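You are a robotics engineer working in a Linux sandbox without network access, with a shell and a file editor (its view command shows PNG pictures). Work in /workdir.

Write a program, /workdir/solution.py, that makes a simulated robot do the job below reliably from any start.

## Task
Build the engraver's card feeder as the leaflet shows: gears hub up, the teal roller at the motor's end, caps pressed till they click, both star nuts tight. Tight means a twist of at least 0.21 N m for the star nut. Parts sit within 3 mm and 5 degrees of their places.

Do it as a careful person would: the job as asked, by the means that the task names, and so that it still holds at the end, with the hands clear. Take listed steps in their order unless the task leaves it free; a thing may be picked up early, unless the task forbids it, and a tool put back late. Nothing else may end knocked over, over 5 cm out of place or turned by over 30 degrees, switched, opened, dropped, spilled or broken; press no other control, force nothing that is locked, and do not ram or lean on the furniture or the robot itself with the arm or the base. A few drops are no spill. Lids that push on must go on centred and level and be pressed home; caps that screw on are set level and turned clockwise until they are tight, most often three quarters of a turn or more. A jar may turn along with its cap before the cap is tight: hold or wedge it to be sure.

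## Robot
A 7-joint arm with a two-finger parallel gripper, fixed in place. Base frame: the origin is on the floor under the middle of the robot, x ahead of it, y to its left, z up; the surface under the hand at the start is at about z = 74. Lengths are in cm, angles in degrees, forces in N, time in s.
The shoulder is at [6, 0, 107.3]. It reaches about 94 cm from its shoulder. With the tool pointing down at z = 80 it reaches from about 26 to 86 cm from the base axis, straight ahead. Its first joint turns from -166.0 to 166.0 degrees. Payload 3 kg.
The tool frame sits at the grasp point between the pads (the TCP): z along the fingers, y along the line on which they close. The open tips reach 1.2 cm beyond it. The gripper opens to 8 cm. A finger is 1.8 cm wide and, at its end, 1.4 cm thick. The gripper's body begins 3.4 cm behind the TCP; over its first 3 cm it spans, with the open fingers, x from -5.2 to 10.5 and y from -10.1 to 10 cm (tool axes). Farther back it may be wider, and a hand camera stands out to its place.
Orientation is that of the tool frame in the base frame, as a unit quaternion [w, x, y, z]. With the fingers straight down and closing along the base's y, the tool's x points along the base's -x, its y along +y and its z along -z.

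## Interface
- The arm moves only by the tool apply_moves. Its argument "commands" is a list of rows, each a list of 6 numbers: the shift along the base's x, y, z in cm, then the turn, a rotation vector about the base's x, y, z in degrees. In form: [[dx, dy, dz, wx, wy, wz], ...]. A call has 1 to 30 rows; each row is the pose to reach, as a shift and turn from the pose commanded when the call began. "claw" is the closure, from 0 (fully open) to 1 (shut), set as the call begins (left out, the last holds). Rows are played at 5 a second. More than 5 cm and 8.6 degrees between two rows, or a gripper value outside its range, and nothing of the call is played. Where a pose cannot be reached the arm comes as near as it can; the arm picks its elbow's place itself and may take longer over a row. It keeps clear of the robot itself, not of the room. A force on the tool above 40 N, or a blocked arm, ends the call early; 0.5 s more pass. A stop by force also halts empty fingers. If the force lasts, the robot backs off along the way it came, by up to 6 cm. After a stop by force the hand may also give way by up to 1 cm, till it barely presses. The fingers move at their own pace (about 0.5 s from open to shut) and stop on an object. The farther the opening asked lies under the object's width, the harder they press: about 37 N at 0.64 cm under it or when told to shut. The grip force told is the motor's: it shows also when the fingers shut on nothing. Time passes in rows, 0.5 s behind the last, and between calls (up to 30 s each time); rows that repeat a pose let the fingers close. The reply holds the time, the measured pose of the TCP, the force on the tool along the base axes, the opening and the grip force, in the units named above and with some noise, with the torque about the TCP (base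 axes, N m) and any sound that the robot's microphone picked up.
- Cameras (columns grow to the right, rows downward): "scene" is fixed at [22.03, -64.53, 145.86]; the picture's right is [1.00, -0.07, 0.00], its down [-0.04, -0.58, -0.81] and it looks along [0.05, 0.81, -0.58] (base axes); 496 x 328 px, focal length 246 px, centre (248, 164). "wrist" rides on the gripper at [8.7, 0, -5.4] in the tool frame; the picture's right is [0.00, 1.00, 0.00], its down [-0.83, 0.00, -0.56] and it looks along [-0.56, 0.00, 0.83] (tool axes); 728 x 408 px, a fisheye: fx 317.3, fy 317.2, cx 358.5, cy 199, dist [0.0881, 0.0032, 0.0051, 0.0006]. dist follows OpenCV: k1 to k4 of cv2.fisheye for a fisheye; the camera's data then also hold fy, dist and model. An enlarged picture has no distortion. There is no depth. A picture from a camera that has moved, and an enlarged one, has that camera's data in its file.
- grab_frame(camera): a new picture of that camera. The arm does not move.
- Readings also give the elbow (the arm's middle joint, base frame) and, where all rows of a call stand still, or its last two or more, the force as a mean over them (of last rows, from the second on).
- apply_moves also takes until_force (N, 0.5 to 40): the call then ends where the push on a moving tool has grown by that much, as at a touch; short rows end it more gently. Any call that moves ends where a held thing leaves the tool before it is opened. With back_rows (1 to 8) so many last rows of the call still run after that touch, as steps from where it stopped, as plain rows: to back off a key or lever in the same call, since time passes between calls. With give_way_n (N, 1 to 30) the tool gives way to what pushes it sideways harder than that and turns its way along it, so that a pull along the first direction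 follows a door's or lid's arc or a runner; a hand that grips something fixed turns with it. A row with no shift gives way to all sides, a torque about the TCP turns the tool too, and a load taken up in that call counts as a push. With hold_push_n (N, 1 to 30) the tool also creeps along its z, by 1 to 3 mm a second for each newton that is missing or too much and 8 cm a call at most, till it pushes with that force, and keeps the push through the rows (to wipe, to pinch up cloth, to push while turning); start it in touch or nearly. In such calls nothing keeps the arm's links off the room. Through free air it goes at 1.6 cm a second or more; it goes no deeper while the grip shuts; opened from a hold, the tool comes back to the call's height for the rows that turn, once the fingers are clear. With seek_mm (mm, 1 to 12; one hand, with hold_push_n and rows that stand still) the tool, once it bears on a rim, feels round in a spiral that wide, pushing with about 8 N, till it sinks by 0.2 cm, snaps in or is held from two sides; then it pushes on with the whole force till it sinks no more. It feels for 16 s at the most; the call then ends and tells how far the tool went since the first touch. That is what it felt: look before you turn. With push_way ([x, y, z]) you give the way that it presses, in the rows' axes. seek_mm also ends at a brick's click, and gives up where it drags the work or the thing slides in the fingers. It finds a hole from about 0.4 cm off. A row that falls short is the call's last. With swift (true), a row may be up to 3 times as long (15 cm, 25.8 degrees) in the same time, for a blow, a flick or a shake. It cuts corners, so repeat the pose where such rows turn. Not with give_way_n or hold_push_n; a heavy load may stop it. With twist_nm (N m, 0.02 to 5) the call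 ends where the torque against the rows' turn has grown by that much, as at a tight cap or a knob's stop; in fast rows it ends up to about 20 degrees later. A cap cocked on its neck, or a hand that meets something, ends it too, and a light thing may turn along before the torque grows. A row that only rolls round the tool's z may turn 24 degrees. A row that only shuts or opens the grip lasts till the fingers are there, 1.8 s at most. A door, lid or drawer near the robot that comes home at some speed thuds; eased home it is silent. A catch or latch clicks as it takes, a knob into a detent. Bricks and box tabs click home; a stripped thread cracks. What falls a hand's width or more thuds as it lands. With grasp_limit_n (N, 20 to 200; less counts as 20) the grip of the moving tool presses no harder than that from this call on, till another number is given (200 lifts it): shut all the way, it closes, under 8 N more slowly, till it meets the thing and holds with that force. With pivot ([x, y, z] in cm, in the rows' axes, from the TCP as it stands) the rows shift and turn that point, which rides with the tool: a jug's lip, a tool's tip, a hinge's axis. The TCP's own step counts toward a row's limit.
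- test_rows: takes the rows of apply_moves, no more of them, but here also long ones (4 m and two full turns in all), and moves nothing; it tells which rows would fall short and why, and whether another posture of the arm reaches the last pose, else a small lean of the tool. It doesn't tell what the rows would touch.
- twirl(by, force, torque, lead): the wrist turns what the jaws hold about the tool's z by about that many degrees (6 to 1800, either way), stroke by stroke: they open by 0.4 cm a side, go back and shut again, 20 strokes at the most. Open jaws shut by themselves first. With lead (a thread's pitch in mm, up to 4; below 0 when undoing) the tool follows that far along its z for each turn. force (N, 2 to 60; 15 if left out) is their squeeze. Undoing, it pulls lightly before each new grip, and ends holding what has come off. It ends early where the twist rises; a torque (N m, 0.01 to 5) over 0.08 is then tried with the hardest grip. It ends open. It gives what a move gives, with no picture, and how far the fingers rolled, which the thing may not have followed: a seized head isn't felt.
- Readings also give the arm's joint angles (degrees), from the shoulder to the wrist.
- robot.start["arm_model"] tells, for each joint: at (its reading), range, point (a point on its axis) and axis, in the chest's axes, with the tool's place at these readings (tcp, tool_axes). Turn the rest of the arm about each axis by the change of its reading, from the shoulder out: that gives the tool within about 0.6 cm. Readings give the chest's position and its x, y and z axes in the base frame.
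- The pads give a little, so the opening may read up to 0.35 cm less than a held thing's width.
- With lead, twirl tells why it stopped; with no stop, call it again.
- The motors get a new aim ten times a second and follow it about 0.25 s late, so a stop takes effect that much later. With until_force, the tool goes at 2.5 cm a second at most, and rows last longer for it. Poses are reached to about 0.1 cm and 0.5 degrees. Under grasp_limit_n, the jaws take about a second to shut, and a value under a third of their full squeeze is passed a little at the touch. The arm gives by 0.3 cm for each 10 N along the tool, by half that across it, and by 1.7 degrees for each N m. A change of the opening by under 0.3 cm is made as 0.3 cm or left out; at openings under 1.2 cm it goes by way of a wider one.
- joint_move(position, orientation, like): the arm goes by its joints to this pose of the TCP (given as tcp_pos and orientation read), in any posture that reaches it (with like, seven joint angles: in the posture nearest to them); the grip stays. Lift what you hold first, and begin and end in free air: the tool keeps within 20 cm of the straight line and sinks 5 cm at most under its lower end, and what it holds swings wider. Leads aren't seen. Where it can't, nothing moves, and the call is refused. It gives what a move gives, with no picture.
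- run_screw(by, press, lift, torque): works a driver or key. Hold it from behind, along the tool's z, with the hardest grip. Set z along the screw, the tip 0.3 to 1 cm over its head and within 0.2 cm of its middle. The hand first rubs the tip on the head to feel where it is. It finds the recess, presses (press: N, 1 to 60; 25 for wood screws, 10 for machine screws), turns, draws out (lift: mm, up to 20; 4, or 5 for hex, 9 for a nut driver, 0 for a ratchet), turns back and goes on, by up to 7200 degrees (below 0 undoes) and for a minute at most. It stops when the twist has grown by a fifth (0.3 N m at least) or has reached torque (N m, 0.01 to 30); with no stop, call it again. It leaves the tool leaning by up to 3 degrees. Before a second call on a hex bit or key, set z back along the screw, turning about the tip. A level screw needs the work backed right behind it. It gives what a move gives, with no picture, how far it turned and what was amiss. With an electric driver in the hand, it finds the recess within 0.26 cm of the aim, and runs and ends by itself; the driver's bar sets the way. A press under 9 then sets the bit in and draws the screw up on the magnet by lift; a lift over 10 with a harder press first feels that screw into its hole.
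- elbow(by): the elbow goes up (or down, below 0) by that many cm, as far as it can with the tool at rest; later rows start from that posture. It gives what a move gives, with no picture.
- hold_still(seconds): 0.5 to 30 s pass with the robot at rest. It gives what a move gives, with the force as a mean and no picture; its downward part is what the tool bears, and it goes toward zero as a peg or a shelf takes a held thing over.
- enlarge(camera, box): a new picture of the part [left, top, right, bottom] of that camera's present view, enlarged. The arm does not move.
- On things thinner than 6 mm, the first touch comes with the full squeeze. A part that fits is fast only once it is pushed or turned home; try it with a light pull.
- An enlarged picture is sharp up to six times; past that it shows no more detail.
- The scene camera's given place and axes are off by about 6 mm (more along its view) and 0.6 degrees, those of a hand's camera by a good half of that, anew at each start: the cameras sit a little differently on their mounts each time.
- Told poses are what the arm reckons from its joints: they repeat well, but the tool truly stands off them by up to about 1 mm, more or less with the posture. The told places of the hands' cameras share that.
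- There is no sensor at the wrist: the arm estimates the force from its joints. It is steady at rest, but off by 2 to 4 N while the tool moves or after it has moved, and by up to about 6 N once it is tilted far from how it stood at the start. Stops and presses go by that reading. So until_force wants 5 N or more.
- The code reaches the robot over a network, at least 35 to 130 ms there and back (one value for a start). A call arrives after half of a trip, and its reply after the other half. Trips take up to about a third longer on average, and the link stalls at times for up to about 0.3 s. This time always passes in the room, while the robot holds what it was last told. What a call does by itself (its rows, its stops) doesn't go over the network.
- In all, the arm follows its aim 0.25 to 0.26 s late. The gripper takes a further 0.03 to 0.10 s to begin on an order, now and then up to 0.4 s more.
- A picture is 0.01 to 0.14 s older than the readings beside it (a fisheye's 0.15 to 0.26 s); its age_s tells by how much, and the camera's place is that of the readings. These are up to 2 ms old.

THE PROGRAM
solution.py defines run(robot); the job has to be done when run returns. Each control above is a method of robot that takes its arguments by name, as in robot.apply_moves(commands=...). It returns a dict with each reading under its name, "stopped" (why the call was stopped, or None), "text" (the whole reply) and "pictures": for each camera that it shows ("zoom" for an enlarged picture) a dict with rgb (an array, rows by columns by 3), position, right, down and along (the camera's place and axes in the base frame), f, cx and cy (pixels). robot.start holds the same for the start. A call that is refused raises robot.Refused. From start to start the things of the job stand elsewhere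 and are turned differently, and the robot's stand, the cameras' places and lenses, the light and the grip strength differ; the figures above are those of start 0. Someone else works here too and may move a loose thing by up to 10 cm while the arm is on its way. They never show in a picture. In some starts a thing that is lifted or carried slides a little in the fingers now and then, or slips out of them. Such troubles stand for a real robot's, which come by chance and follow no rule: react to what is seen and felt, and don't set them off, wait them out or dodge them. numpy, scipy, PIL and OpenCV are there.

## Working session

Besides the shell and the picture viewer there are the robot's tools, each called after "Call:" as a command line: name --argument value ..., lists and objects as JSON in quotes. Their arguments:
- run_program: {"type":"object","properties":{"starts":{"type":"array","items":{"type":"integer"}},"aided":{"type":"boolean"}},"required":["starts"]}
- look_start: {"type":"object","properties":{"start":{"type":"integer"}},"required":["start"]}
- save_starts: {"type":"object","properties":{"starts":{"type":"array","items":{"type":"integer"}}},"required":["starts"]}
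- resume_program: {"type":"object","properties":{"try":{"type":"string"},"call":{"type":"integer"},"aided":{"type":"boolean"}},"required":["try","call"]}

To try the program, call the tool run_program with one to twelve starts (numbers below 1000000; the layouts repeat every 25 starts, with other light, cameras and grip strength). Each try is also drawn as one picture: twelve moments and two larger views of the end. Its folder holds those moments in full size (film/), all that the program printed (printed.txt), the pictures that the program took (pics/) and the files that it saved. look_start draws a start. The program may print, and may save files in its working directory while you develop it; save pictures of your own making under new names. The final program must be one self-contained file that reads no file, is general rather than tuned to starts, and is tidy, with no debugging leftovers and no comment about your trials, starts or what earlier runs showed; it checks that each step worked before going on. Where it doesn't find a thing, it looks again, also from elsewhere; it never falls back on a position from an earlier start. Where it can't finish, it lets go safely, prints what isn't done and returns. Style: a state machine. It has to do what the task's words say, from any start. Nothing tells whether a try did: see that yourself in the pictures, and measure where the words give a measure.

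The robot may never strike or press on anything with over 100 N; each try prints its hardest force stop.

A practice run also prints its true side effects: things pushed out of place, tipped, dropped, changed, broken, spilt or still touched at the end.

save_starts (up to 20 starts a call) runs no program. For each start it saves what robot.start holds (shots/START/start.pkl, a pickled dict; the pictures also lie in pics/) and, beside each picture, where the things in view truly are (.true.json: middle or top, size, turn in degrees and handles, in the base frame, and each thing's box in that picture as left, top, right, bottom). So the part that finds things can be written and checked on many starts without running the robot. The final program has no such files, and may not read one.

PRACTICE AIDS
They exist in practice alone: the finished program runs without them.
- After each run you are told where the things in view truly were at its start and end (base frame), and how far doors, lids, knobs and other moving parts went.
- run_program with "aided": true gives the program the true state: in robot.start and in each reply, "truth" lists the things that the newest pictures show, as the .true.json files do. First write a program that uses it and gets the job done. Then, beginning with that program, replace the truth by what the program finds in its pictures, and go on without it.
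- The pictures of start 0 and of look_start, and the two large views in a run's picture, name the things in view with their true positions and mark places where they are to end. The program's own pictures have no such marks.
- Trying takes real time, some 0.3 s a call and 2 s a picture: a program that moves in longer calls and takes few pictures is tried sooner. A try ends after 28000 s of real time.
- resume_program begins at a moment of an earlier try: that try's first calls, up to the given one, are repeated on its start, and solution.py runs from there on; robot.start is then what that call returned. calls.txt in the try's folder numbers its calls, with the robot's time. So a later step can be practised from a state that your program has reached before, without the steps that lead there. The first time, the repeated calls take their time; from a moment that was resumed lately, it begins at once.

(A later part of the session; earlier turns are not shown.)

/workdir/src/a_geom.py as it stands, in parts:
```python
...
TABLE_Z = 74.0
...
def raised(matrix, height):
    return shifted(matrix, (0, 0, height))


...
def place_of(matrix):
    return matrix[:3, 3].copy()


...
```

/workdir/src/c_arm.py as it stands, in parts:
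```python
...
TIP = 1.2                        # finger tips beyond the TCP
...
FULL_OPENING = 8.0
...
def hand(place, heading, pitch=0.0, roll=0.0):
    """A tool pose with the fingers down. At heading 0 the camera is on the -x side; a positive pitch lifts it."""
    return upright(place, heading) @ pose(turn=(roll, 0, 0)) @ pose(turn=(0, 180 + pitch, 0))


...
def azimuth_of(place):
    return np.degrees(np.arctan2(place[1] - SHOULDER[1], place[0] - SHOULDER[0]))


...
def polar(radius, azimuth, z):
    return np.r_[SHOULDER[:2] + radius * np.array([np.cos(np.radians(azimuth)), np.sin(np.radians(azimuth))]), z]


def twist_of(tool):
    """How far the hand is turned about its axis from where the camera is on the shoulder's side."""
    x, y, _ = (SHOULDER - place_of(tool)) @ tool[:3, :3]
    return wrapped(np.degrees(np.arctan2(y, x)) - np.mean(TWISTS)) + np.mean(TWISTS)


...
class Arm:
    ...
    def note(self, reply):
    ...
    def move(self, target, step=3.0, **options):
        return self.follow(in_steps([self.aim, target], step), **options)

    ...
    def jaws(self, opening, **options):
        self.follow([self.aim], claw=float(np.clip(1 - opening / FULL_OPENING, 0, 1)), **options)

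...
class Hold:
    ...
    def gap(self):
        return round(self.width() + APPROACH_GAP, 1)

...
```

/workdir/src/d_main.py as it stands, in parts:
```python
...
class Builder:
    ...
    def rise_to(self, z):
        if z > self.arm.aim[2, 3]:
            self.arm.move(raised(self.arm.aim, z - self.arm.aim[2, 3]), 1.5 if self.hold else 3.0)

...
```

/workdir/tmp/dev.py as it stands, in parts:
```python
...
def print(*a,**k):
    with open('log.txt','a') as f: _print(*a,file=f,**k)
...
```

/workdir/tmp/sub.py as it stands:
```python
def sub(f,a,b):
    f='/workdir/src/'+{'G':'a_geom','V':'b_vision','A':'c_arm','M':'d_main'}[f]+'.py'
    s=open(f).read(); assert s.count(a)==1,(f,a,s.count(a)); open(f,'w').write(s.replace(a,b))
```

Call:
run_program --starts '[150,155,158,162,164,165,166,167,168,170,171,173]'

```text
start 150: the program ran to its end; ended at 1062 s after 540 calls; force stops 0; side effects: none; picture: runs/040_start150/film.png
truly, at the start (base frame, cm): feeder chassis middle [42.4, 33.8, 78.1], turned -138.0 degrees; feeder deck middle [31.2, 64.5, 75.7], turned -65.0 degrees; bearing bar middle [38.3, 67.7, 75.8], turned -65.0 degrees; drive gear middle [44.6, 52.1, 74.6], turned -22.0 degrees; drive roller middle [52.3, 18.3, 75.1], turned -48.0 degrees; cleaning roller middle [60.2, 31.0, 75.1], turned 82.0 degrees; drive gear middle [22.3, 43.0, 74.6], turned -126.0 degrees; drive roller middle [53.1, 11.5, 75.1], turned -105.0 degrees; pinch roller middle [67.6, 5.8, 75.1], turned -162.0 degrees; drive gear middle [26.6, 52.5, 74.6], turned -73.0 degrees; drive roller middle [58.8, 5.7, 75.1], turned -170.0 degrees; pinch roller middle [51.3, 26.0, 75.1], turned -92.0 degrees; idler gear middle [34.5, 49.6, 74.6], turned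 -56.0 degrees; spacer sleeve middle [63.6, 8.4, 75.2], turned -153.0 degrees; idler gear middle [13.0, 59.2, 74.6], turned -153.0 degrees; spacer sleeve middle [65.0, 25.9, 75.2], turned 89.0 degrees
truly, at the end (base frame, cm): feeder chassis middle [42.3, 33.8, 78.1], turned -138.0 degrees; feeder deck middle [41.0, 35.2, 77.2], turned -138.0 degrees; bearing bar middle [41.8, 34.3, 80.3], turned -138.0 degrees; drive roller middle [46.1, 38.1, 78.6], turned -16.0 degrees; cleaning roller middle [44.3, 40.0, 78.6], turned 139.0 degrees; drive roller middle [41.9, 34.3, 78.6], turned -63.0 degrees; pinch roller middle [36.0, 32.4, 78.6], turned -81.0 degrees; drive roller middle [37.8, 30.5, 78.6], turned -128.0 degrees; pinch roller middle [40.2, 36.2, 78.6], turned -45.0 degrees; spacer sleeve middle [35.2, 28.3, 78.7], turned -93.0 degrees; shaft cap middle [44.2, 40.0, 80.5], turned 89.0 degrees; shaft cap middle [40.1, 36.2, 80.5], turned 9.0 degrees; shaft cap middle [36.0, 32.4, 80.5], turned 11.0 degrees; star nut middle [48.5, 40.4, 81.5], turned 2.0 degrees; star nut middle [35.2, 28.2, 81.5], turned -61.0 degrees; deck rest middle [33.8, 65.7, 74.7], turned -65.0 degrees
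The card feeder is built.

start 155: the program ran to its end; ended at 1183 s after 563 calls; force stops 0; side effects: none; picture: runs/040_start155/film.png
truly, at the start (base frame, cm): feeder chassis middle [46.9, 34.0, 78.1], turned -144.0 degrees; feeder deck middle [32.3, 64.6, 75.7], turned -42.0 degrees; bearing bar middle [37.5, 70.4, 75.8], turned -42.0 degrees; drive gear middle [33.1, 44.7, 74.6], turned 1.0 degrees; drive roller middle [62.2, 21.1, 75.1], turned -156.0 degrees; cleaning roller middle [65.3, 34.0, 75.1], turned 129.0 degrees; drive gear middle [29.6, 37.5, 74.6], turned 142.0 degrees; drive roller middle [61.1, 5.9, 75.1], turned 86.0 degrees; pinch roller middle [69.6, 8.1, 75.1], turned -73.0 degrees; drive gear middle [28.4, 57.3, 74.6], turned -42.0 degrees; drive roller middle [78.1, 11.7, 75.1], turned -35.0 degrees; pinch roller middle [57.7, 26.7, 75.1], turned -116.0 degrees; idler gear middle [23.6, 59.2, 74.6], turned -81.0 degrees; spacer sleeve middle [77.8, 28.5, 75.2], turned -133.0 degrees; idler gear middle [19.3, 62.6, 74.6], turned 144.0 degrees; spacer sleeve middle [60.2, 31.0, 75.2], turned 28.0 degrees
truly, at the end (base frame, cm): feeder chassis middle [46.8, 33.9, 78.1], turned -144.0 degrees; feeder deck middle [45.6, 35.5, 77.2], turned -144.0 degrees; bearing bar middle [46.4, 34.5, 80.3], turned -144.0 degrees; drive roller middle [51.0, 37.7, 78.6], turned -135.0 degrees; cleaning roller middle [49.4, 39.8, 78.6], turned 175.0 degrees; drive roller middle [46.4, 34.4, 78.6], turned 124.0 degrees; pinch roller middle [40.4, 33.3, 78.6], turned 3.0 degrees; drive roller middle [41.9, 31.2, 78.6], turned 14.0 degrees; pinch roller middle [44.9, 36.5, 78.6], turned -60.0 degrees; spacer sleeve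 middle [39.1, 29.2, 78.7], turned 175.0 degrees; shaft cap middle [49.4, 39.8, 80.5], turned -43.0 degrees; shaft cap middle [44.9, 36.6, 80.5], turned -137.0 degrees; shaft cap middle [40.3, 33.3, 80.5], turned -91.0 degrees; star nut middle [53.7, 39.7, 81.5], turned -61.0 degrees; star nut middle [39.1, 29.2, 81.5], turned 118.0 degrees; deck rest middle [34.2, 66.7, 74.7], turned -42.0 degrees
The card feeder is built.

start 158: the program ran to its end; ended at 1192 s after 562 calls; force stops 0; side effects: none; picture: runs/040_start158/film.png
truly, at the start (base frame, cm): feeder chassis middle [46.7, 53.3, 78.1], turned -132.0 degrees; feeder deck middle [28.2, 73.8, 75.7], turned -41.0 degrees; bearing bar middle [33.4, 79.6, 75.8], turned -41.0 degrees; drive gear middle [43.7, 67.2, 74.6], turned -98.0 degrees; drive roller middle [45.8, 31.1, 75.1], turned 120.0 degrees; cleaning roller middle [62.9, 31.8, 75.1], turned 130.0 degrees; drive gear middle [27.1, 46.4, 74.6], turned 122.0 degrees; drive roller middle [65.7, 25.6, 75.1], turned -48.0 degrees; pinch roller middle [73.2, 36.7, 75.1], turned -31.0 degrees; drive gear middle [22.5, 56.5, 74.6], turned -144.0 degrees; drive roller middle [60.4, 27.6, 75.1], turned -134.0 degrees; pinch roller middle [54.3, 45.8, 75.1], turned 157.0 degrees; idler gear middle [29.6, 60.5, 74.6], turned 72.0 degrees; spacer sleeve middle [32.2, 42.3, 75.2], turned -48.0 degrees; idler gear middle [13.0, 56.0, 74.6], turned -86.0 degrees; spacer sleeve middle [57.3, 49.5, 75.2], turned 42.0 degrees
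truly, at the end (base frame, cm): feeder chassis middle [46.7, 53.4, 78.1], turned -132.0 degrees; feeder deck middle [45.2, 54.7, 77.2], turned -132.0 degrees; bearing bar middle [46.2, 53.8, 80.3], turned -132.0 degrees; drive roller middle [49.9, 58.0, 78.6], turned 133.0 degrees; cleaning roller middle [48.0, 59.7, 78.6], turned -167.0 degrees; drive roller middle [42.5, 49.7, 78.6], turned -20.0 degrees; pinch roller middle [40.5, 51.4, 78.6], turned 22.0 degrees; drive roller middle [46.2, 53.8, 78.6], turned -56.0 degrees; pinch roller middle [44.3, 55.5, 78.6], turned -166.0 degrees; spacer sleeve middle [40.1, 47.1, 78.7], turned -61.0 degrees; shaft cap middle [48.0, 59.7, 80.5], turned 154.0 degrees; shaft cap middle [44.2, 55.6, 80.5], turned -27.0 degrees; shaft cap middle [40.5, 51.4, 80.5], turned 161.0 degrees; star nut middle [52.2, 60.5, 81.5], turned -106.0 degrees; star nut middle [40.2, 47.2, 81.5], turned 130.0 degrees; leaflet middle [67.1, 67.9, 87.3], turned -34.0 degrees
The card feeder is built.

start 162: the program ran to its end; ended at 1108 s after 536 calls; force stops 0; side effects: none; picture: runs/040_start162/film.png
truly, at the start (base frame, cm): feeder chassis middle [64.1, -14.5, 78.1], turned 61.0 degrees; feeder deck middle [71.4, 9.9, 75.7], turned -107.0 degrees; bearing bar middle [78.8, 7.5, 75.8], turned -107.0 degrees; drive gear middle [47.2, -0.8, 74.6], turned -37.0 degrees; drive roller middle [47.1, -22.5, 75.1], turned -58.0 degrees; cleaning roller middle [53.4, -38.0, 75.1], turned -96.0 degrees; drive gear middle [60.7, 9.6, 74.6], turned -129.0 degrees; drive roller middle [43.4, -39.2, 75.1], turned -101.0 degrees; pinch roller middle [50.0, -56.1, 75.1], turned -135.0 degrees; drive gear middle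 [64.3, 23.8, 74.6], turned -98.0 degrees; drive roller middle [41.1, -48.4, 75.1], turned -16.0 degrees; pinch roller middle [56.6, -31.1, 75.1], turned -25.0 degrees; idler gear middle [56.0, 0.9, 74.6], turned 163.0 degrees; spacer sleeve middle [37.8, -28.9, 75.2], turned 5.0 degrees; idler gear middle [55.3, 9.2, 74.6], turned 177.0 degrees; spacer sleeve middle [62.3, -37.3, 75.2], turned -103.0 degrees
truly, at the end (base frame, cm): feeder chassis middle [64.0, -14.4, 78.1], turned 61.0 degrees; feeder deck middle [65.8, -15.3, 77.2], turned 61.0 degrees; bearing bar middle [64.6, -14.7, 80.3], turned -119.0 degrees; drive gear middle [61.9, -19.6, 76.0], turned -66.0 degrees; drive roller middle [61.9, -19.6, 78.6], turned -56.0 degrees; cleaning roller middle [64.2, -20.9, 78.6], turned -119.0 degrees; drive gear middle [64.6, -14.8, 76.0], turned -168.0 degrees; drive roller middle [64.6, -14.7, 78.6], turned -80.0 degrees; pinch roller middle [69.6, -11.1, 78.6], turned -153.0 degrees; drive gear middle [67.4, -9.8, 76.0], turned -147.0 degrees; drive roller middle [67.4, -9.9, 78.6], turned 5.0 degrees; pinch roller middle [66.9, -16.0, 78.6], turned -59.0 degrees; spacer sleeve middle [69.0, -6.8, 78.7], turned 41.0 degrees; spacer sleeve middle [60.3, -22.6, 78.7], turned -77.0 degrees; shaft cap middle [64.2, -20.9, 80.5], turned -60.0 degrees; shaft cap middle [66.9, -16.0, 80.5], turned -119.0 degrees
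The card feeder is built.

start 164: the program crashed; ended at 876 s after 513 calls; force stops 0; side effects: cf spacer0 is still touched; picture: runs/040_start164/film.png
truly, at the start (base frame, cm): feeder chassis middle [29.1, 43.3, 78.1], turned 13.0 degrees; feeder deck middle [5.2, 71.2, 75.7], turned -38.0 degrees; bearing bar middle [10.0, 77.4, 75.8], turned -38.0 degrees; drive gear middle [15.3, 53.8, 74.6], turned 14.0 degrees; drive roller middle [38.2, 23.1, 75.1], turned 38.0 degrees; cleaning roller middle [44.5, 35.6, 75.1], turned -21.0 degrees; drive gear middle [0.4, 60.1, 74.6], turned -6.0 degrees; drive roller middle [40.1, 28.2, 75.1], turned -17.0 degrees; pinch roller middle [57.3, 32.3, 75.1], turned 85.0 degrees; drive gear middle [-7.1, 61.3, 74.6], turned -136.0 degrees; drive roller middle [51.1, 27.0, 75.1], turned -116.0 degrees; pinch roller middle [45.6, 39.9, 75.1], turned 118.0 degrees; idler gear middle [9.2, 50.0, 74.6], turned 113.0 degrees; spacer sleeve middle [41.4, 54.0, 75.2], turned -170.0 degrees; idler gear middle [6.3, 55.0, 74.6], turned -34.0 degrees; spacer sleeve middle [70.4, 30.4, 75.2], turned 5.0 degrees
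truly, at the end (base frame, cm): feeder chassis middle [29.1, 43.3, 78.1], turned 13.0 degrees; feeder deck middle [29.6, 41.4, 77.2], turned 13.0 degrees; bearing bar middle [10.0, 77.4, 75.8], turned -38.0 degrees; drive roller middle [29.3, 42.6, 78.6], turned 70.0 degrees; cleaning roller middle [44.5, 35.6, 75.1], turned -21.0 degrees; drive roller middle [23.8, 41.3, 78.6], turned 45.0 degrees; pinch roller middle [57.3, 32.3, 75.1], turned 85.0 degrees; drive roller middle [34.7, 43.9, 78.6], turned -123.0 degrees; pinch roller middle [45.6, 39.9, 75.1], turned 118.0 degrees; spacer sleeve middle [20.6, 40.7, 107.1], turned -32.0 degrees; spacer sleeve middle [70.4, 30.4, 75.2], turned 5.0 degrees; shaft cap middle [47.4, 44.5, 74.7], turned -82.0 degrees; star nut middle [54.2, 41.7, 74.8], turned -37.0 degrees; star nut middle [71.6, 44.3, 74.8], turned -43.0 degrees
Giving up: the step 'thread' keeps failing.
Traceback (most recent call last):
  File "solution.py", line 1853, in run
    Builder(robot).run()
    ~~~~~~~~~~~~~~~~~~^^
  File "solution.py", line 1404, in run
    self.finish()
    ~~~~~~~~~~~^^
  File "solution.py", line 1845, in finish
    self.set_down()
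    ~~~~~~~~~~~~~^^
  File "solution.py", line 1700, in set_down
    arrived = self.travel(raised(tool, CARRY_HEIGHT))
  File "solution.py", line 1425, in travel
    self.straighten_elbow(30 if arm.tool[2, 3] > FREE_Z - 12 else 65)
    ~~~~~~~~~~~~~~~~~~~~~^^^^^^^^^^^^^^^^^^^^^^^^^^^^^^^^^^^^^^^^^^^^
  File "solution.py", line 1437, in straighten_elbow
    self.arm.straighten()
    ~~~~~~~~~~~~~~~~~~~^^
  File "solution.py", line 1041, in straighten
    self.note(self.robot.joint_move(position=self.reply["tcp_pos"], orientation=self.reply["orientation"],
              ~~~~~~~~~~~~~~~~~~~~~^^^^^^^^^^^^^^^^^^^^^^^^^^^^^^^^^^^^^^^^^^^^^^^^^^^^^^^^^^^^^^^^^^^^^^^
Refused: it found no way there; nothing moved

start 165: the program ran to its end; ended at 1670 s after 740 calls; force stops 0; side effects: none; picture: runs/040_start165/film.png
truly, at the start (base frame, cm): feeder chassis middle [50.4, 38.5, 78.1], turned -150.0 degrees; feeder deck middle [36.4, 64.5, 75.7], turned -51.0 degrees; bearing bar middle [42.5, 69.4, 75.8], turned -51.0 degrees; drive gear middle [37.1, 47.8, 74.6], turned -132.0 degrees; drive roller middle [43.8, 13.3, 75.1], turned 132.0 degrees; cleaning roller middle [55.1, 25.3, 75.1], turned -86.0 degrees; drive gear middle [24.3, 51.2, 74.6], turned -176.0 degrees; drive roller middle [50.5, 6.8, 75.1], turned 166.0 degrees; pinch roller middle [63.1, 0.3, 75.1], turned -129.0 degrees; drive gear middle [21.9, 44.7, 74.6], turned -73.0 degrees; drive roller middle [70.7, -1.2, 75.1], turned -145.0 degrees; pinch roller middle [45.4, 22.1, 75.1], turned -98.0 degrees; idler gear middle [29.6, 47.8, 74.6], turned 15.0 degrees; spacer sleeve middle [29.2, 33.8, 75.2], turned 37.0 degrees; idler gear middle [26.8, 63.8, 74.6], turned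 37.0 degrees; spacer sleeve middle [61.7, 21.7, 75.2], turned -38.0 degrees
truly, at the end (base frame, cm): feeder chassis middle [50.4, 38.4, 78.1], turned -150.0 degrees; feeder deck middle [49.4, 40.1, 77.2], turned -150.0 degrees; bearing bar middle [50.0, 39.0, 80.3], turned -150.0 degrees; drive roller middle [54.9, 41.8, 78.6], turned 152.0 degrees; cleaning roller middle [53.6, 44.1, 78.6], turned -20.0 degrees; drive roller middle [45.2, 36.2, 78.6], turned -113.0 degrees; pinch roller middle [43.9, 38.4, 78.6], turned -53.0 degrees; drive roller middle [50.1, 39.0, 78.6], turned -108.0 degrees; pinch roller middle [48.7, 41.2, 78.6], turned -45.0 degrees; spacer sleeve middle [42.3, 34.5, 78.7], turned -41.0 degrees; shaft cap middle [53.6, 44.1, 80.5], turned 64.0 degrees; shaft cap middle [48.7, 41.3, 80.5], turned -32.0 degrees; shaft cap middle [43.9, 38.4, 80.5], turned 163.0 degrees; star nut middle [57.8, 43.5, 81.5], turned -121.0 degrees; star nut middle [42.3, 34.5, 81.5], turned -59.0 degrees; leaflet middle [71.9, 50.1, 87.3], turned -56.0 degrees
The card feeder is built.

start 166: the program ran to its end; ended at 1117 s after 538 calls; force stops 0; side effects: none; picture: runs/040_start166/film.png
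truly, at the start (base frame, cm): feeder chassis middle [47.5, 40.8, 78.1], turned -106.0 degrees; feeder deck middle [39.2, 67.6, 75.7], turned -58.0 degrees; bearing bar middle [45.8, 71.8, 75.8], turned -58.0 degrees; drive gear middle [39.6, 54.3, 74.6], turned -47.0 degrees; drive roller middle [46.4, 18.7, 75.1], turned -43.0 degrees; cleaning roller middle [65.8, 29.8, 75.1], turned -9.0 degrees; drive gear middle [34.9, 58.6, 74.6], turned -49.0 degrees; drive roller middle [48.9, 14.7, 75.1], turned -55.0 degrees; pinch roller middle [73.8, 18.0, 75.1], turned -173.0 degrees; drive gear middle [22.9, 56.5, 74.6], turned -127.0 degrees; drive roller middle [55.9, 6.8, 75.1], turned 109.0 degrees; pinch roller middle [57.3, 25.0, 75.1], turned -101.0 degrees; idler gear middle [29.9, 50.2, 74.6], turned -98.0 degrees; spacer sleeve middle [59.1, 14.0, 75.2], turned 30.0 degrees; idler gear middle [20.0, 66.1, 74.6], turned 155.0 degrees; spacer sleeve middle [55.2, 57.2, 75.2], turned -105.0 degrees
truly, at the end (base frame, cm): feeder chassis middle [47.4, 40.7, 78.1], turned -106.0 degrees; feeder deck middle [45.6, 41.3, 77.2], turned -106.0 degrees; bearing bar middle [46.8, 40.8, 80.3], turned -106.0 degrees; drive roller middle [48.3, 46.2, 78.6], turned -108.0 degrees; cleaning roller middle [45.8, 47.0, 78.6], turned 15.0 degrees; drive roller middle [46.8, 40.9, 78.6], turned 9.0 degrees; pinch roller middle [42.8, 36.2, 78.6], turned -60.0 degrees; drive roller middle [45.3, 35.5, 78.6], turned -177.0 degrees; pinch roller middle [44.3, 41.6, 78.6], turned -2.0 degrees; spacer sleeve middle [44.3, 32.2, 78.7], turned 58.0 degrees; spacer sleeve middle [49.2, 49.6, 78.7], turned -36.0 degrees; shaft cap middle [45.8, 47.0, 80.5], turned 17.0 degrees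; shaft cap middle [44.3, 41.6, 80.5], turned 6.0 degrees; shaft cap middle [42.7, 36.2, 80.5], turned -164.0 degrees; star nut middle [49.2, 49.5, 81.5], turned -113.0 degrees; star nut middle [44.3, 32.2, 81.5], turned 175.0 degrees
The card feeder is built.

start 167: the program ran to its end; ended at 1103 s after 552 calls; force stops 0; side effects: none; picture: runs/040_start167/film.png
truly, at the start (base frame, cm): feeder chassis middle [50.5, 24.7, 78.1], turned 128.0 degrees; feeder deck middle [40.5, 53.5, 75.7], turned -56.0 degrees; bearing bar middle [47.0, 57.9, 75.8], turned -56.0 degrees; drive gear middle [33.3, 23.2, 74.6], turned -131.0 degrees; drive roller middle [44.2, 11.5, 75.1], turned 22.0 degrees; cleaning roller middle [65.3, 2.5, 75.1], turned -79.0 degrees; drive gear middle [28.8, 30.5, 74.6], turned -29.0 degrees; drive roller middle [55.8, -1.1, 75.1], turned -28.0 degrees; pinch roller middle [77.0, 4.9, 75.1], turned -76.0 degrees; drive gear middle [31.0, 53.2, 74.6], turned 97.0 degrees; drive roller middle [63.3, -4.6, 75.1], turned 156.0 degrees; pinch roller middle [59.6, 3.2, 75.1], turned -13.0 degrees; idler gear middle [36.5, 35.1, 74.6], turned -178.0 degrees; idler gear middle [24.3, 48.7, 74.6], turned 114.0 degrees; spacer sleeve middle [80.3, -5.2, 75.2], turned 42.0 degrees; shaft cap middle [64.2, 14.7, 74.7], turned -71.0 degrees
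truly, at the end (base frame, cm): feeder chassis middle [50.4, 24.6, 78.1], turned 128.0 degrees; feeder deck middle [52.0, 25.8, 77.2], turned 128.0 degrees; bearing bar middle [51.0, 25.1, 80.3], turned -52.0 degrees; drive gear middle [54.4, 20.7, 76.0], turned -132.0 degrees; drive roller middle [54.4, 20.6, 78.6], turned 39.0 degrees; cleaning roller middle [56.4, 22.3, 78.6], turned -76.0 degrees; drive gear middle [51.0, 25.1, 76.0], turned -51.0 degrees; drive roller middle [51.0, 25.0, 78.6], turned 1.0 degrees; pinch roller middle [49.6, 31.1, 78.6], turned -73.0 degrees; drive gear middle [47.5, 29.4, 76.0], turned 94.0 degrees; drive roller middle [47.5, 29.4, 78.6], turned -166.0 degrees; pinch roller middle [53.0, 26.7, 78.6], turned -10.0 degrees; idler gear middle [49.3, 27.3, 76.0], turned 123.0 degrees; spacer sleeve middle [45.4, 32.1, 78.7], turned 116.0 degrees; shaft cap middle [56.5, 22.3, 80.5], turned -30.0 degrees; shaft cap middle [53.0, 26.7, 80.5], turned -53.0 degrees
The card feeder is built.

start 168: the program ran to its end; ended at 1167 s after 557 calls; force stops 0; side effects: none; picture: runs/040_start168/film.png
truly, at the start (base frame, cm): feeder chassis middle [30.9, 48.7, 78.1], turned -116.0 degrees; feeder deck middle [9.9, 68.6, 75.7], turned -32.0 degrees; bearing bar middle [14.1, 75.2, 75.8], turned -32.0 degrees; drive gear middle [25.5, 62.3, 74.6], turned -132.0 degrees; drive roller middle [23.6, 33.7, 75.1], turned -15.0 degrees; cleaning roller middle [60.7, 40.2, 75.1], turned -15.0 degrees; drive gear middle [11.1, 57.8, 74.6], turned 12.0 degrees; drive roller middle [46.3, 27.2, 75.1], turned 67.0 degrees; pinch roller middle [50.8, 31.8, 75.1], turned -88.0 degrees; drive gear middle [4.6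, 53.4, 74.6], turned 47.0 degrees; drive roller middle [63.1, 22.6, 75.1], turned 153.0 degrees; pinch roller middle [44.9, 38.3, 75.1], turned 37.0 degrees; idler gear middle [15.3, 51.4, 74.6], turned 149.0 degrees; spacer sleeve middle [29.2, 31.3, 75.2], turned -108.0 degrees; idler gear middle [4.3, 59.8, 74.6], turned -144.0 degrees; spacer sleeve middle [37.5, 61.7, 75.2], turned 58.0 degrees
truly, at the end (base frame, cm): feeder chassis middle [30.8, 48.7, 78.1], turned -116.0 degrees; feeder deck middle [29.1, 49.5, 77.2], turned -116.0 degrees; bearing bar middle [30.2, 49.0, 80.3], turned -116.0 degrees; drive roller middle [32.6, 54.0, 78.6], turned -2.0 degrees; cleaning roller middle [30.3, 55.1, 78.6], turned 14.0 degrees; drive roller middle [30.2, 49.0, 78.6], turned 111.0 degrees; pinch roller middle [25.4, 45.0, 78.6], turned -18.0 degrees; drive roller middle [27.8, 43.9, 78.6], turned -153.0 degrees; pinch roller middle [27.9, 50.1, 78.6], turned 106.0 degrees; spacer sleeve middle [26.3, 40.9, 78.7], turned -111.0 degrees; shaft cap middle [30.3, 55.1, 80.5], turned -27.0 degrees; shaft cap middle [27.8, 50.1, 80.5], turned -63.0 degrees; shaft cap middle [25.4, 45.0, 80.5], turned -62.0 degrees; star nut middle [34.1, 57.1, 81.5], turned -38.0 degrees; star nut middle [26.3, 40.9, 81.5], turned -40.0 degrees; leaflet middle [48.8, 70.5, 87.3], turned -31.0 degrees
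The card feeder is built.

start 170: the program ran to its end; ended at 1146 s after 568 calls; force stops 0; side effects: none; picture: runs/040_start170/film.png
truly, at the start (base frame, cm): feeder chassis middle [42.0, 52.6, 78.1], turned 70.0 degrees; feeder deck middle [25.4, 72.0, 75.7], turned -39.0 degrees; bearing bar middle [30.3, 78.1, 75.8], turned -39.0 degrees; drive gear middle [29.9, 59.0, 74.6], turned -5.0 degrees; drive roller middle [44.3, 27.7, 75.1], turned -58.0 degrees; cleaning roller middle [57.1, 35.9, 75.1], turned -150.0 degrees; drive gear middle [16.4, 58.5, 74.6], turned 41.0 degrees; drive roller middle [56.6, 25.6, 75.1], turned 86.0 degrees; pinch roller middle [66.1, 21.7, 75.1], turned -117.0 degrees; drive gear middle [20.2, 64.2, 74.6], turned -21.0 degrees; drive roller middle [58.7, 19.6, 75.1], turned -35.0 degrees; pinch roller middle [55.2, 40.9, 75.1], turned -165.0 degrees; idler gear middle [23.3, 47.5, 74.6], turned 23.0 degrees; spacer sleeve middle [51.6, 32.4, 75.2], turned -117.0 degrees; idler gear middle [25.3, 54.3, 74.6], turned 93.0 degrees; spacer sleeve middle [84.4, 20.2, 75.2], turned -92.0 degrees
truly, at the end (base frame, cm): feeder chassis middle [41.8, 52.6, 78.1], turned 69.0 degrees; feeder deck middle [43.7, 51.9, 77.2], turned 70.0 degrees; bearing bar middle [42.5, 52.3, 80.3], turned -111.0 degrees; drive gear middle [40.6, 47.1, 76.0], turned -96.0 degrees; drive roller middle [40.5, 47.1, 78.6], turned -108.0 degrees; cleaning roller middle [43.0, 46.2, 78.6], turned -61.0 degrees; drive gear middle [42.4, 52.3, 76.0], turned 46.0 degrees; drive roller middle [42.4, 52.4, 78.6], turned 135.0 degrees; pinch roller middle [46.9, 56.7, 78.6], turned -17.0 degrees; drive gear middle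 [44.4, 57.6, 76.0], turned -19.0 degrees; drive roller middle [44.4, 57.6, 78.6], turned 23.0 degrees; pinch roller middle [44.9, 51.5, 78.6], turned -86.0 degrees; spacer sleeve middle [39.3, 43.9, 78.7], turned -106.0 degrees; spacer sleeve middle [45.6, 60.8, 78.7], turned -37.0 degrees; shaft cap middle [42.9, 46.2, 80.5], turned 32.0 degrees; shaft cap middle [44.9, 51.4, 80.5], turned -60.0 degrees
The card feeder is built.

start 171: the program ran to its end; ended at 1079 s after 535 calls; force stops 0; side effects: none; picture: runs/040_start171/film.png
truly, at the start (base frame, cm): feeder chassis middle [37.9, 33.8, 78.1], turned 168.0 degrees; feeder deck middle [21.6, 65.6, 75.7], turned -29.0 degrees; bearing bar middle [25.3, 72.4, 75.8], turned -29.0 degrees; drive gear middle [25.6, 50.1, 74.6], turned -54.0 degrees; drive roller middle [57.4, 22.0, 75.1], turned 152.0 degrees; cleaning roller middle [61.4, 36.4, 75.1], turned -21.0 degrees; drive gear middle [16.3, 46.6, 74.6], turned -55.0 degrees; drive roller middle [46.8, 18.8, 75.1], turned -39.0 degrees; pinch roller middle [52.5, 16.3, 75.1], turned 68.0 degrees; drive gear middle [13.9, 56.9, 74.6], turned -33.0 degrees; drive roller middle [55.4, 10.5, 75.1], turned -87.0 degrees; pinch roller middle [56.9, 29.6, 75.1], turned -62.0 degrees; idler gear middle [21.4, 43.8, 74.6], turned -5.0 degrees; spacer sleeve middle [37.4, 57.6, 75.2], turned -84.0 degrees; idler gear middle [11.5, 43.1, 74.6], turned -79.0 degrees; spacer sleeve middle [75.7, 37.7, 75.2], turned -75.0 degrees
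truly, at the end (base frame, cm): feeder chassis middle [37.8, 33.7, 78.1], turned 168.0 degrees; feeder deck middle [38.2, 35.6, 77.2], turned 168.0 degrees; bearing bar middle [38.0, 34.4, 80.3], turned -12.0 degrees; drive roller middle [37.9, 34.4, 78.6], turned 179.0 degrees; cleaning roller middle [43.9, 35.8, 78.6], turned 44.0 degrees; drive gear middle [37.9, 34.4, 76.0], turned -113.0 degrees; drive roller middle [43.4, 33.2, 78.6], turned 21.0 degrees; pinch roller middle [33.0, 38.1, 78.6], turned 91.0 degrees; drive gear middle [32.4, 35.5, 76.0], turned -35.0 degrees; drive roller middle [32.5, 35.5, 78.6], turned -19.0 degrees; pinch roller middle [38.5, 36.9, 78.6], turned -25.0 degrees; idler gear middle [35.2, 34.9, 76.0], turned 161.0 degrees; spacer sleeve middle [29.1, 36.2, 78.7], turned -7.0 degrees; shaft cap middle [32.9, 38.0, 80.5], turned 112.0 degrees; shaft cap middle [38.4, 36.9, 80.5], turned 0.0 degrees; shaft cap middle [43.9, 35.8, 80.5], turned 32.0 degrees
The card feeder is built.

start 173: the program ran to its end; ended at 1212 s after 587 calls; force stops 0; side effects: none; picture: runs/040_start173/film.png
truly, at the start (base frame, cm): feeder chassis middle [50.6, 48.2, 78.1], turned -47.0 degrees; feeder deck middle [31.4, 65.1, 75.7], turned -48.0 degrees; bearing bar middle [37.3, 70.3, 75.8], turned -48.0 degrees; drive gear middle [36.7, 44.8, 74.6], turned 24.0 degrees; drive roller middle [63.0, 28.4, 75.1], turned -134.0 degrees; cleaning roller middle [50.4, 18.9, 75.1], turned -10.0 degrees; drive gear middle [24.2, 56.5, 74.6], turned -61.0 degrees; drive roller middle [57.8, 15.8, 75.1], turned 23.0 degrees; pinch roller middle [65.3, 14.4, 75.1], turned 150.0 degrees; drive gear middle [11.6, 52.5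, 74.6], turned -70.0 degrees; drive roller middle [59.5, 7.9, 75.1], turned -152.0 degrees; pinch roller middle [58.3, 34.1, 75.1], turned 100.0 degrees; idler gear middle [30.8, 37.9, 74.6], turned -40.0 degrees; spacer sleeve middle [46.6, 31.8, 75.2], turned 5.0 degrees; idler gear middle [19.4, 46.8, 74.6], turned -148.0 degrees; shaft cap middle [65.6, 38.8, 74.7], turned -8.0 degrees
truly, at the end (base frame, cm): feeder chassis middle [50.5, 48.2, 78.1], turned -47.0 degrees; feeder deck middle [49.1, 46.9, 77.2], turned -47.0 degrees; bearing bar middle [50.0, 47.7, 80.3], turned -47.0 degrees; drive roller middle [46.2, 51.9, 78.6], turned -101.0 degrees; cleaning roller middle [44.3, 50.1, 78.6], turned -27.0 degrees; drive roller middle [50.0, 47.8, 78.6], turned 45.0 degrees; pinch roller middle [51.9, 41.9, 78.6], turned 158.0 degrees; drive roller middle [53.8, 43.7, 78.6], turned -114.0 degrees; pinch roller middle [48.1, 46.0, 78.6], turned 58.0 degrees; spacer sleeve middle [43.9, 54.3, 78.7], turned 42.0 degrees; spacer sleeve middle [56.2, 41.2, 78.7], turned -79.0 degrees; shaft cap middle [44.3, 50.1, 80.5], turned 37.0 degrees; shaft cap middle [51.9, 41.9, 80.5], turned -62.0 degrees; shaft cap middle [48.1, 46.0, 80.5], turned 91.0 degrees; star nut middle [43.8, 54.3, 81.5], turned -168.0 degrees; star nut middle [56.1, 41.2, 81.5], turned 116.0 degrees
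The card feeder is built.
```

```bash
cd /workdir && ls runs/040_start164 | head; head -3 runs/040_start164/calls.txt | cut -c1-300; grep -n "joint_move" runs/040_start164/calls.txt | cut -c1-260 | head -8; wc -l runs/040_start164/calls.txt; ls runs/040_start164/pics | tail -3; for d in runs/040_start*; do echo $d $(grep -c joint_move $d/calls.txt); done
```

```text
calls.txt
film
film.png
pics
printed.txt
solution.py
1 3.6 s apply_moves
2 4.6 s hold_still
3 4.7 s enlarge
21:21 18.5 s joint_move
29:29 32.8 s joint_move
34:34 40.1 s joint_move
283:283 458.0 s joint_move
492 runs/040_start164/calls.txt
537_zoom.png
538_zoom.json
538_zoom.png
runs/040_start150 1
runs/040_start155 2
runs/040_start158 4
runs/040_start162 3
runs/040_start164 4
runs/040_start165 11
runs/040_start166 4
runs/040_start167 4
runs/040_start168 6
runs/040_start170 4
runs/040_start171 3
runs/040_start173 2
```

View /workdir/runs/040_start164/film.png

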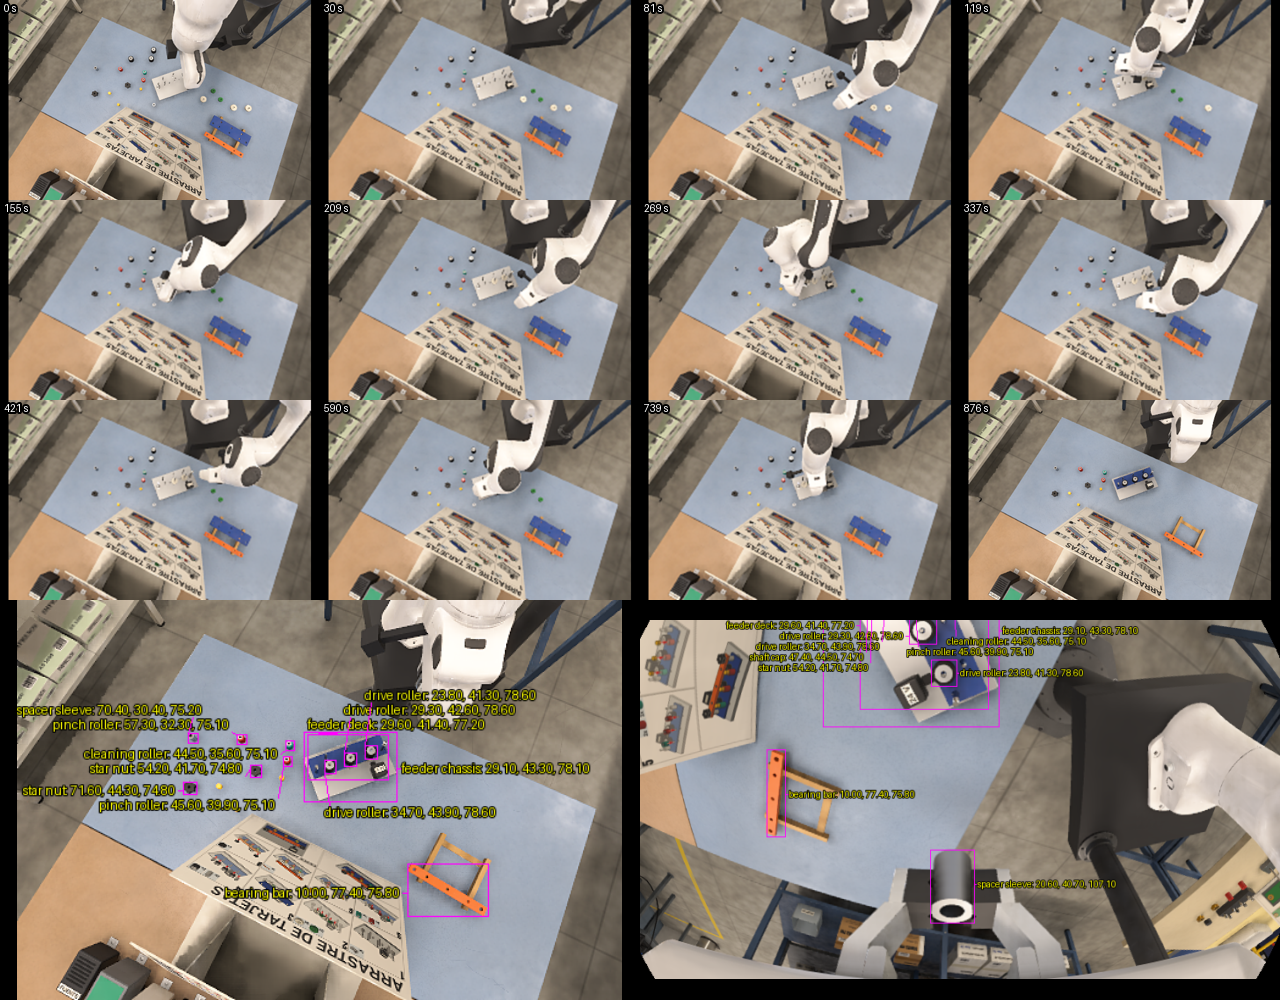

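```bash
cd /workdir && tail -32 runs/040_start164/calls.txt | tr '\n' ';'; echo; awk '{if (NR>1 && $2-p>8) print $1, $2-p, $4; p=$2}' runs/040_start164/calls.txt | tr '\n' ';'; ls runs/040_start164/film; cp solution.py tmp/solution_040.py
cat > solution.py <<'P'
import numpy as np
def run(robot):
    r=robot.start
    print(r['tcp_pos'],r['orientation'],r['joint angles'],r['elbow'])
    q=r['joint angles']; az=np.degrees(np.arctan2(r['tcp_pos'][1],r['tcp_pos'][0]-6))
    def show(n,r): print(n,r['t'],r['tcp_pos'],r['joint angles'],r['elbow'],r['stopped'],r['text'][-160:].replace('\n',' | '))
    for by in (5,10):
        try: show('elbow',robot.elbow(by=by))
        except robot.Refused as e: print('refused',e)
P
```

```text
461 828.4 s apply_moves;462 829.5 s hold_still;463 829.5 s enlarge;464 831.3 s apply_moves;465 833.1 s apply_moves;466 834.0 s apply_moves;467 835.0 s apply_moves;468 838.4 s apply_moves;469 839.4 s hold_still;470 839.5 s enlarge;471 839.6 s enlarge;472 840.6 s apply_moves;473 841.8 s apply_moves;474 843.5 s apply_moves;475 845.7 s apply_moves;476 846.6 s apply_moves;477 847.6 s apply_moves;478 848.8 s apply_moves;479 849.8 s hold_still;480 849.9 s enlarge;481 855.6 s apply_moves;482 856.6 s hold_still;483 856.7 s enlarge;484 861.1 s apply_moves;485 862.9 s apply_moves;486 863.8 s apply_moves;487 864.8 s apply_moves;488 869.6 s apply_moves;489 870.7 s hold_still;490 870.7 s enlarge;491 870.8 s enlarge;492 874.6 s apply_moves;
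26 8.3 apply_moves;44 28.7 apply_moves;210 10.5 apply_moves;296 11.7 apply_moves;327 31.3 apply_moves;330 32.1 apply_moves;338 31.3 apply_moves;341 31 apply_moves;00_0s.png
01_30s.png
02_81s.png
03_119s.png
04_155s.png
05_209s.png
06_269s.png
07_337s.png
08_421s.png
09_590s.png
10_739s.png
11_876s.png
```

Call:
resume_program --try "040_start164" --call 492

```text
start 164: the program ran to its end; ended at 877 s after 2 calls; force stops 0; side effects: cf spacer0 is still touched; picture: runs/041_start164/film.png
truly, at the start (base frame, cm): feeder chassis middle [29.1, 43.3, 78.1], turned 13.0 degrees; feeder deck middle [5.2, 71.2, 75.7], turned -38.0 degrees; bearing bar middle [10.0, 77.4, 75.8], turned -38.0 degrees; drive gear middle [15.3, 53.8, 74.6], turned 14.0 degrees; drive roller middle [38.2, 23.1, 75.1], turned 38.0 degrees; cleaning roller middle [44.5, 35.6, 75.1], turned -21.0 degrees; drive gear middle [0.4, 60.1, 74.6], turned -6.0 degrees; drive roller middle [40.1, 28.2, 75.1], turned -17.0 degrees; pinch roller middle [57.3, 32.3, 75.1], turned 85.0 degrees; drive gear middle [-7.1, 61.3, 74.6], turned -136.0 degrees; drive roller middle [51.1, 27.0, 75.1], turned -116.0 degrees; pinch roller middle [45.6, 39.9, 75.1], turned 118.0 degrees; idler gear middle [9.2, 50.0, 74.6], turned 113.0 degrees; spacer sleeve middle [41.4, 54.0, 75.2], turned -170.0 degrees; idler gear middle [6.3, 55.0, 74.6], turned -34.0 degrees; spacer sleeve middle [70.4, 30.4, 75.2], turned 5.0 degrees
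truly, at the end (base frame, cm): feeder chassis middle [29.1, 43.3, 78.1], turned 13.0 degrees; feeder deck middle [29.6, 41.4, 77.2], turned 13.0 degrees; bearing bar middle [10.0, 77.4, 75.8], turned -38.0 degrees; drive roller middle [29.3, 42.6, 78.6], turned 70.0 degrees; cleaning roller middle [44.5, 35.6, 75.1], turned -21.0 degrees; drive roller middle [23.8, 41.3, 78.6], turned 45.0 degrees; pinch roller middle [57.3, 32.3, 75.1], turned 85.0 degrees; drive roller middle [34.7, 43.9, 78.6], turned -123.0 degrees; pinch roller middle [45.6, 39.9, 75.1], turned 118.0 degrees; spacer sleeve middle [20.6, 40.7, 107.1], turned -32.0 degrees; spacer sleeve middle [70.4, 30.4, 75.2], turned 5.0 degrees; shaft cap middle [47.4, 44.5, 74.7], turned -82.0 degrees; star nut middle [54.2, 41.7, 74.8], turned -37.0 degrees; star nut middle [71.6, 44.3, 74.8], turned -43.0 degrees
[20.6, 40.64, 108.04] [-0.001, 0.995, -0.102, -0.003] [-52.4, 34.0, 128.8, 137.5, -27.8, 67.7, -75.4] [19.32, -6.7, 136.39]
elbow 876.0 [20.57, 40.64, 108.01] [-77.6, 23.7, 150.2, 138.7, -12.7, 62.7, -87.6] [11.3, -5.1, 139.1] None  of reach, approached as far as the arm can: row 1 | chest position: [-0.01, -0.01, 107.29] | chest axes: [[1.0, 0.0, -0.0001], [0.0, 1.0, 0.0], [0.0001, 0.0, 1.0]]
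elbow 877.0 [20.56, 40.64, 108.02] [-77.5, 23.7, 150.2, 138.7, -12.7, 62.7, -87.6] [11.3, -5.1, 139.1] None .1] | out of reach, approached as far as the arm can: row 1 | chest position: [-0.01, -0.01, 107.29] | chest axes: [[1.0, 0.0, 0.0], [0.0, 1.0, 0.0], [0.0, 0.0, 1.0]]
```

```bash
cd /workdir && cat > solution.py <<'P'
import numpy as np
def run(robot):
    r=robot.start
    q=r['joint angles']; az=np.degrees(np.arctan2(r['tcp_pos'][1],r['tcp_pos'][0]-6)); p0=list(r['tcp_pos']); o=r['orientation']
    def show(n,r): print(n,r['t'],r['tcp_pos'],r['joint angles'],r['elbow'],r['stopped'],r['width'])
    def jm(n,p,like):
        try: show(n,robot.joint_move(position=[float(x) for x in p],orientation=o,like=[float(x) for x in like])); return True
        except robot.Refused as e: print(n,'refused',e)
    pol=lambda rad,z:[6+rad*np.cos(np.radians(az)),rad*np.sin(np.radians(az)),z]
    for n,p,like in (('old',p0,[az,34,0,137.5,0,8.5,-75]),('right',p0,[az,-20,0,139,0,61,-80]),('out',pol(58,108),[az,10,0,105,0,65,-80]),('up',pol(43,118),[az,-20,0,125,0,75,-80])):
        if jm(n,p,like): jm('back',p0,q)
P
```

```text
(no output)
```

Call:
resume_program --try "040_start164" --call 492

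```text
start 164: the program ran to its end; ended at 881 s after 6 calls; force stops 0; side effects: cf spacer0 is still touched; picture: runs/042_start164/film.png
truly, at the start (base frame, cm): feeder chassis middle [29.1, 43.3, 78.1], turned 13.0 degrees; feeder deck middle [5.2, 71.2, 75.7], turned -38.0 degrees; bearing bar middle [10.0, 77.4, 75.8], turned -38.0 degrees; drive gear middle [15.3, 53.8, 74.6], turned 14.0 degrees; drive roller middle [38.2, 23.1, 75.1], turned 38.0 degrees; cleaning roller middle [44.5, 35.6, 75.1], turned -21.0 degrees; drive gear middle [0.4, 60.1, 74.6], turned -6.0 degrees; drive roller middle [40.1, 28.2, 75.1], turned -17.0 degrees; pinch roller middle [57.3, 32.3, 75.1], turned 85.0 degrees; drive gear middle [-7.1, 61.3, 74.6], turned -136.0 degrees; drive roller middle [51.1, 27.0, 75.1], turned -116.0 degrees; pinch roller middle [45.6, 39.9, 75.1], turned 118.0 degrees; idler gear middle [9.2, 50.0, 74.6], turned 113.0 degrees; spacer sleeve middle [41.4, 54.0, 75.2], turned -170.0 degrees; idler gear middle [6.3, 55.0, 74.6], turned -34.0 degrees; spacer sleeve middle [70.4, 30.4, 75.2], turned 5.0 degrees
truly, at the end (base frame, cm): feeder chassis middle [29.1, 43.3, 78.1], turned 13.0 degrees; feeder deck middle [29.6, 41.4, 77.2], turned 13.0 degrees; bearing bar middle [10.0, 77.4, 75.8], turned -38.0 degrees; drive roller middle [29.3, 42.6, 78.6], turned 70.0 degrees; cleaning roller middle [44.5, 35.6, 75.1], turned -21.0 degrees; drive roller middle [23.8, 41.3, 78.6], turned 45.0 degrees; pinch roller middle [57.3, 32.3, 75.1], turned 85.0 degrees; drive roller middle [34.7, 43.9, 78.6], turned -123.0 degrees; pinch roller middle [45.6, 39.9, 75.1], turned 118.0 degrees; spacer sleeve middle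 [20.6, 40.4, 117.1], turned -32.0 degrees; spacer sleeve middle [70.4, 30.4, 75.2], turned 5.0 degrees; shaft cap middle [47.4, 44.5, 74.7], turned -82.0 degrees; shaft cap middle [59.8, 51.5, 74.7], turned -28.0 degrees; star nut middle [54.2, 41.7, 74.8], turned -37.0 degrees; star nut middle [71.6, 44.3, 74.8], turned -43.0 degrees
old refused it found no way there; nothing moved
right refused it found no way there; nothing moved
out 879.3 [25.6, 54.59, 108.01] [52.6, 5.3, 18.1, 110.8, -1.3, 64.1, -97.0] [10.49, 10.1, 138.01] None 1.44
back refused it found no way there; nothing moved
up 880.9 [20.57, 40.43, 118.0] [71.2, -23.6, -0.9, 127.0, -0.3, 76.6, -97.7] [4.5, -4.91, 139.59] None 1.44
back refused it found no way there; nothing moved
```

```bash
cd /workdir/tmp && cat > e41.py <<'P'
from sub import sub
sub('A','''        """Brings the elbow back over the line from the shoulder to the hand. The hand needs free air around it."""
        _, lean, _, bend, *_ = self.reply["joint angles"]
        like = [azimuth_of(place_of(self.tool)), lean, 0, bend, 0, 180 - lean - bend, -twist_of(self.tool)]
        self.note(self.robot.joint_move(position=self.reply["tcp_pos"], orientation=self.reply["orientation"],
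                                        like=[float(angle) for angle in like]))
        self.aim = self.tool
''','''        """Brings the elbow back over the line from the shoulder to the hand. The hand needs free air around it.

        Where the joints find no way to do this on the spot, the hand goes farther out for it.
        """
        here, orientation = place_of(self.tool), self.reply["orientation"]
        _, lean, _, bend, *_ = self.reply["joint angles"]
        like = np.array([azimuth_of(here), lean, 0, bend, 0, 180 - lean - bend, -twist_of(self.tool)])
        for place in [here] + [polar(radius, azimuth_of(here), here[2] + 3) for radius in (58, 68, 45)]:
            with suppress(self.robot.Refused):
                self.note(self.robot.joint_move(position=place.tolist(), orientation=orientation, like=like.tolist()))
                self.aim = self.tool
                return
''')
sub('G','''from collections import Counter
''','''from collections import Counter
from contextlib import suppress
''')
sub('M','''        if self.hold:
            self.arm.jaws(FULL_OPENING)
        self.rise_to(TABLE_Z + 20)
''','''        if self.hold:
            self.arm.move(raised(self.arm.aim, TABLE_Z + TIP - self.arm.aim[2, 3]), 0.4, until_force=6)
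            self.arm.jaws(self.hold.gap())
        self.rise_to(TABLE_Z + 20)
''')
P
python3 e41.py; cd ..; awk '{if (NR>1 && $2-p>8) print $1, int($2), int($2-p), $4; p=$2}' runs/040_start165/calls.txt | tr '\n' ';'; grep joint_move runs/040_start165/calls.txt | tr '\n' ';'; ls runs/040_start165/pics | grep png | tr -d '_zom.png' | tr '\n' ' '; cat tmp/m1.py; cat tmp/mont.py
```

```text
44 86 29 apply_moves;271 436 8 apply_moves;341 584 33 apply_moves;344 612 26 apply_moves;351 660 32 apply_moves;380 728 33 joint_move;384 765 31 apply_moves;410 823 33 joint_move;421 877 32 apply_moves;424 888 9 apply_moves;437 919 9 apply_moves;638 1261 48 twirl;640 1310 48 twirl;642 1359 48 twirl;644 1372 12 twirl;704 1504 40 twirl;706 1553 48 twirl;708 1602 48 twirl;710 1623 20 twirl;22 23.3 s joint_move;34 43.6 s joint_move;45 88.0 s joint_move;288 469.4 s joint_move;367 684.8 s joint_move;380 728.9 s joint_move;385 767.7 s joint_move;410 823.6 s joint_move;416 838.0 s joint_move;651 1380.6 s joint_move;728 1649.5 s joint_move;000scee 000wrist 005 006 009 010 014 015 018 019 023 024 029 030 034 038 044 048 051 058 067 068 079 083 091 092 103 106 116 119 127 128 138 142 150 151 161 164 172 173 183 186 192 196 197 207 211 218 219 229 232 242 245 255 258 268 271 280 281 291 294 307 310 324 329 337 338 347 351 358 359 369 372 381 385 388 393 397 401 402 405 406 409 410 414 415 418 419 423 424 429 435 436 439 440 443 444 447 448 451 452 455 456 461 468 472 485 488 496 497 506 509 516 517 527 530 537 538 547 550 557 558 568 571 578 579 588 596 600 607 608 617 625 628 635 636 646 654 657 662 666 667 676 679 687 688 706 719 730 733 746 749 756 757 774 786 799 import sys,glob,cv2,numpy as np
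ims=[]
for a in sys.argv[2:]:
    run,n=a.split(':'); f=sorted(glob.glob(f"/workdir/runs/{run}/ov_{int(n):03d}_*.jpg"),key=lambda f:"small" not in f) or [sorted(glob.glob(f'/workdir/runs/{run}/pics/*zoom*.png'))[int(n)-1]]
    ims.append(cv2.resize(cv2.imread(f[-1]),(int(sys.argv[1]),)*2,interpolation=cv2.INTER_AREA))
c=min(len(ims),max(2,1500//int(sys.argv[1])))
while len(ims)%c: ims.append(ims[0]*0)
cv2.imwrite('/workdir/tmp/a.png',np.vstack([np.hstack(ims[i:i+c]) for i in range(0,len(ims),c)]))
import pickle, numpy as np, cv2, json, sys
def mont(ims, cols):
    h=max(i.shape[0] for i in ims); w=max(i.shape[1] for i in ims)
    rows=(len(ims)+cols-1)//cols
    o=np.zeros((rows*h,cols*w,3),np.uint8)
    for k,i in enumerate(ims):
        o[k//cols*h:k//cols*h+i.shape[0],k%cols*w:k%cols*w+i.shape[1]]=i
    return o
if __name__=='__main__':
  for cam,cols in (('wrist',3),('scene',4)):
    ims=[]
    for s in range(12):
        d=pickle.load(open(f'shots/{s}/start.pkl','rb'))
        im=d['pictures'][cam]['rgb'][:,:,::-1].copy()
        cv2.putText(im,str(s),(5,25),0,1,(0,255,255),2)
        ims.append(im)
    cv2.imwrite(f'tmp/m_{cam}.png',mont(ims,cols))
```

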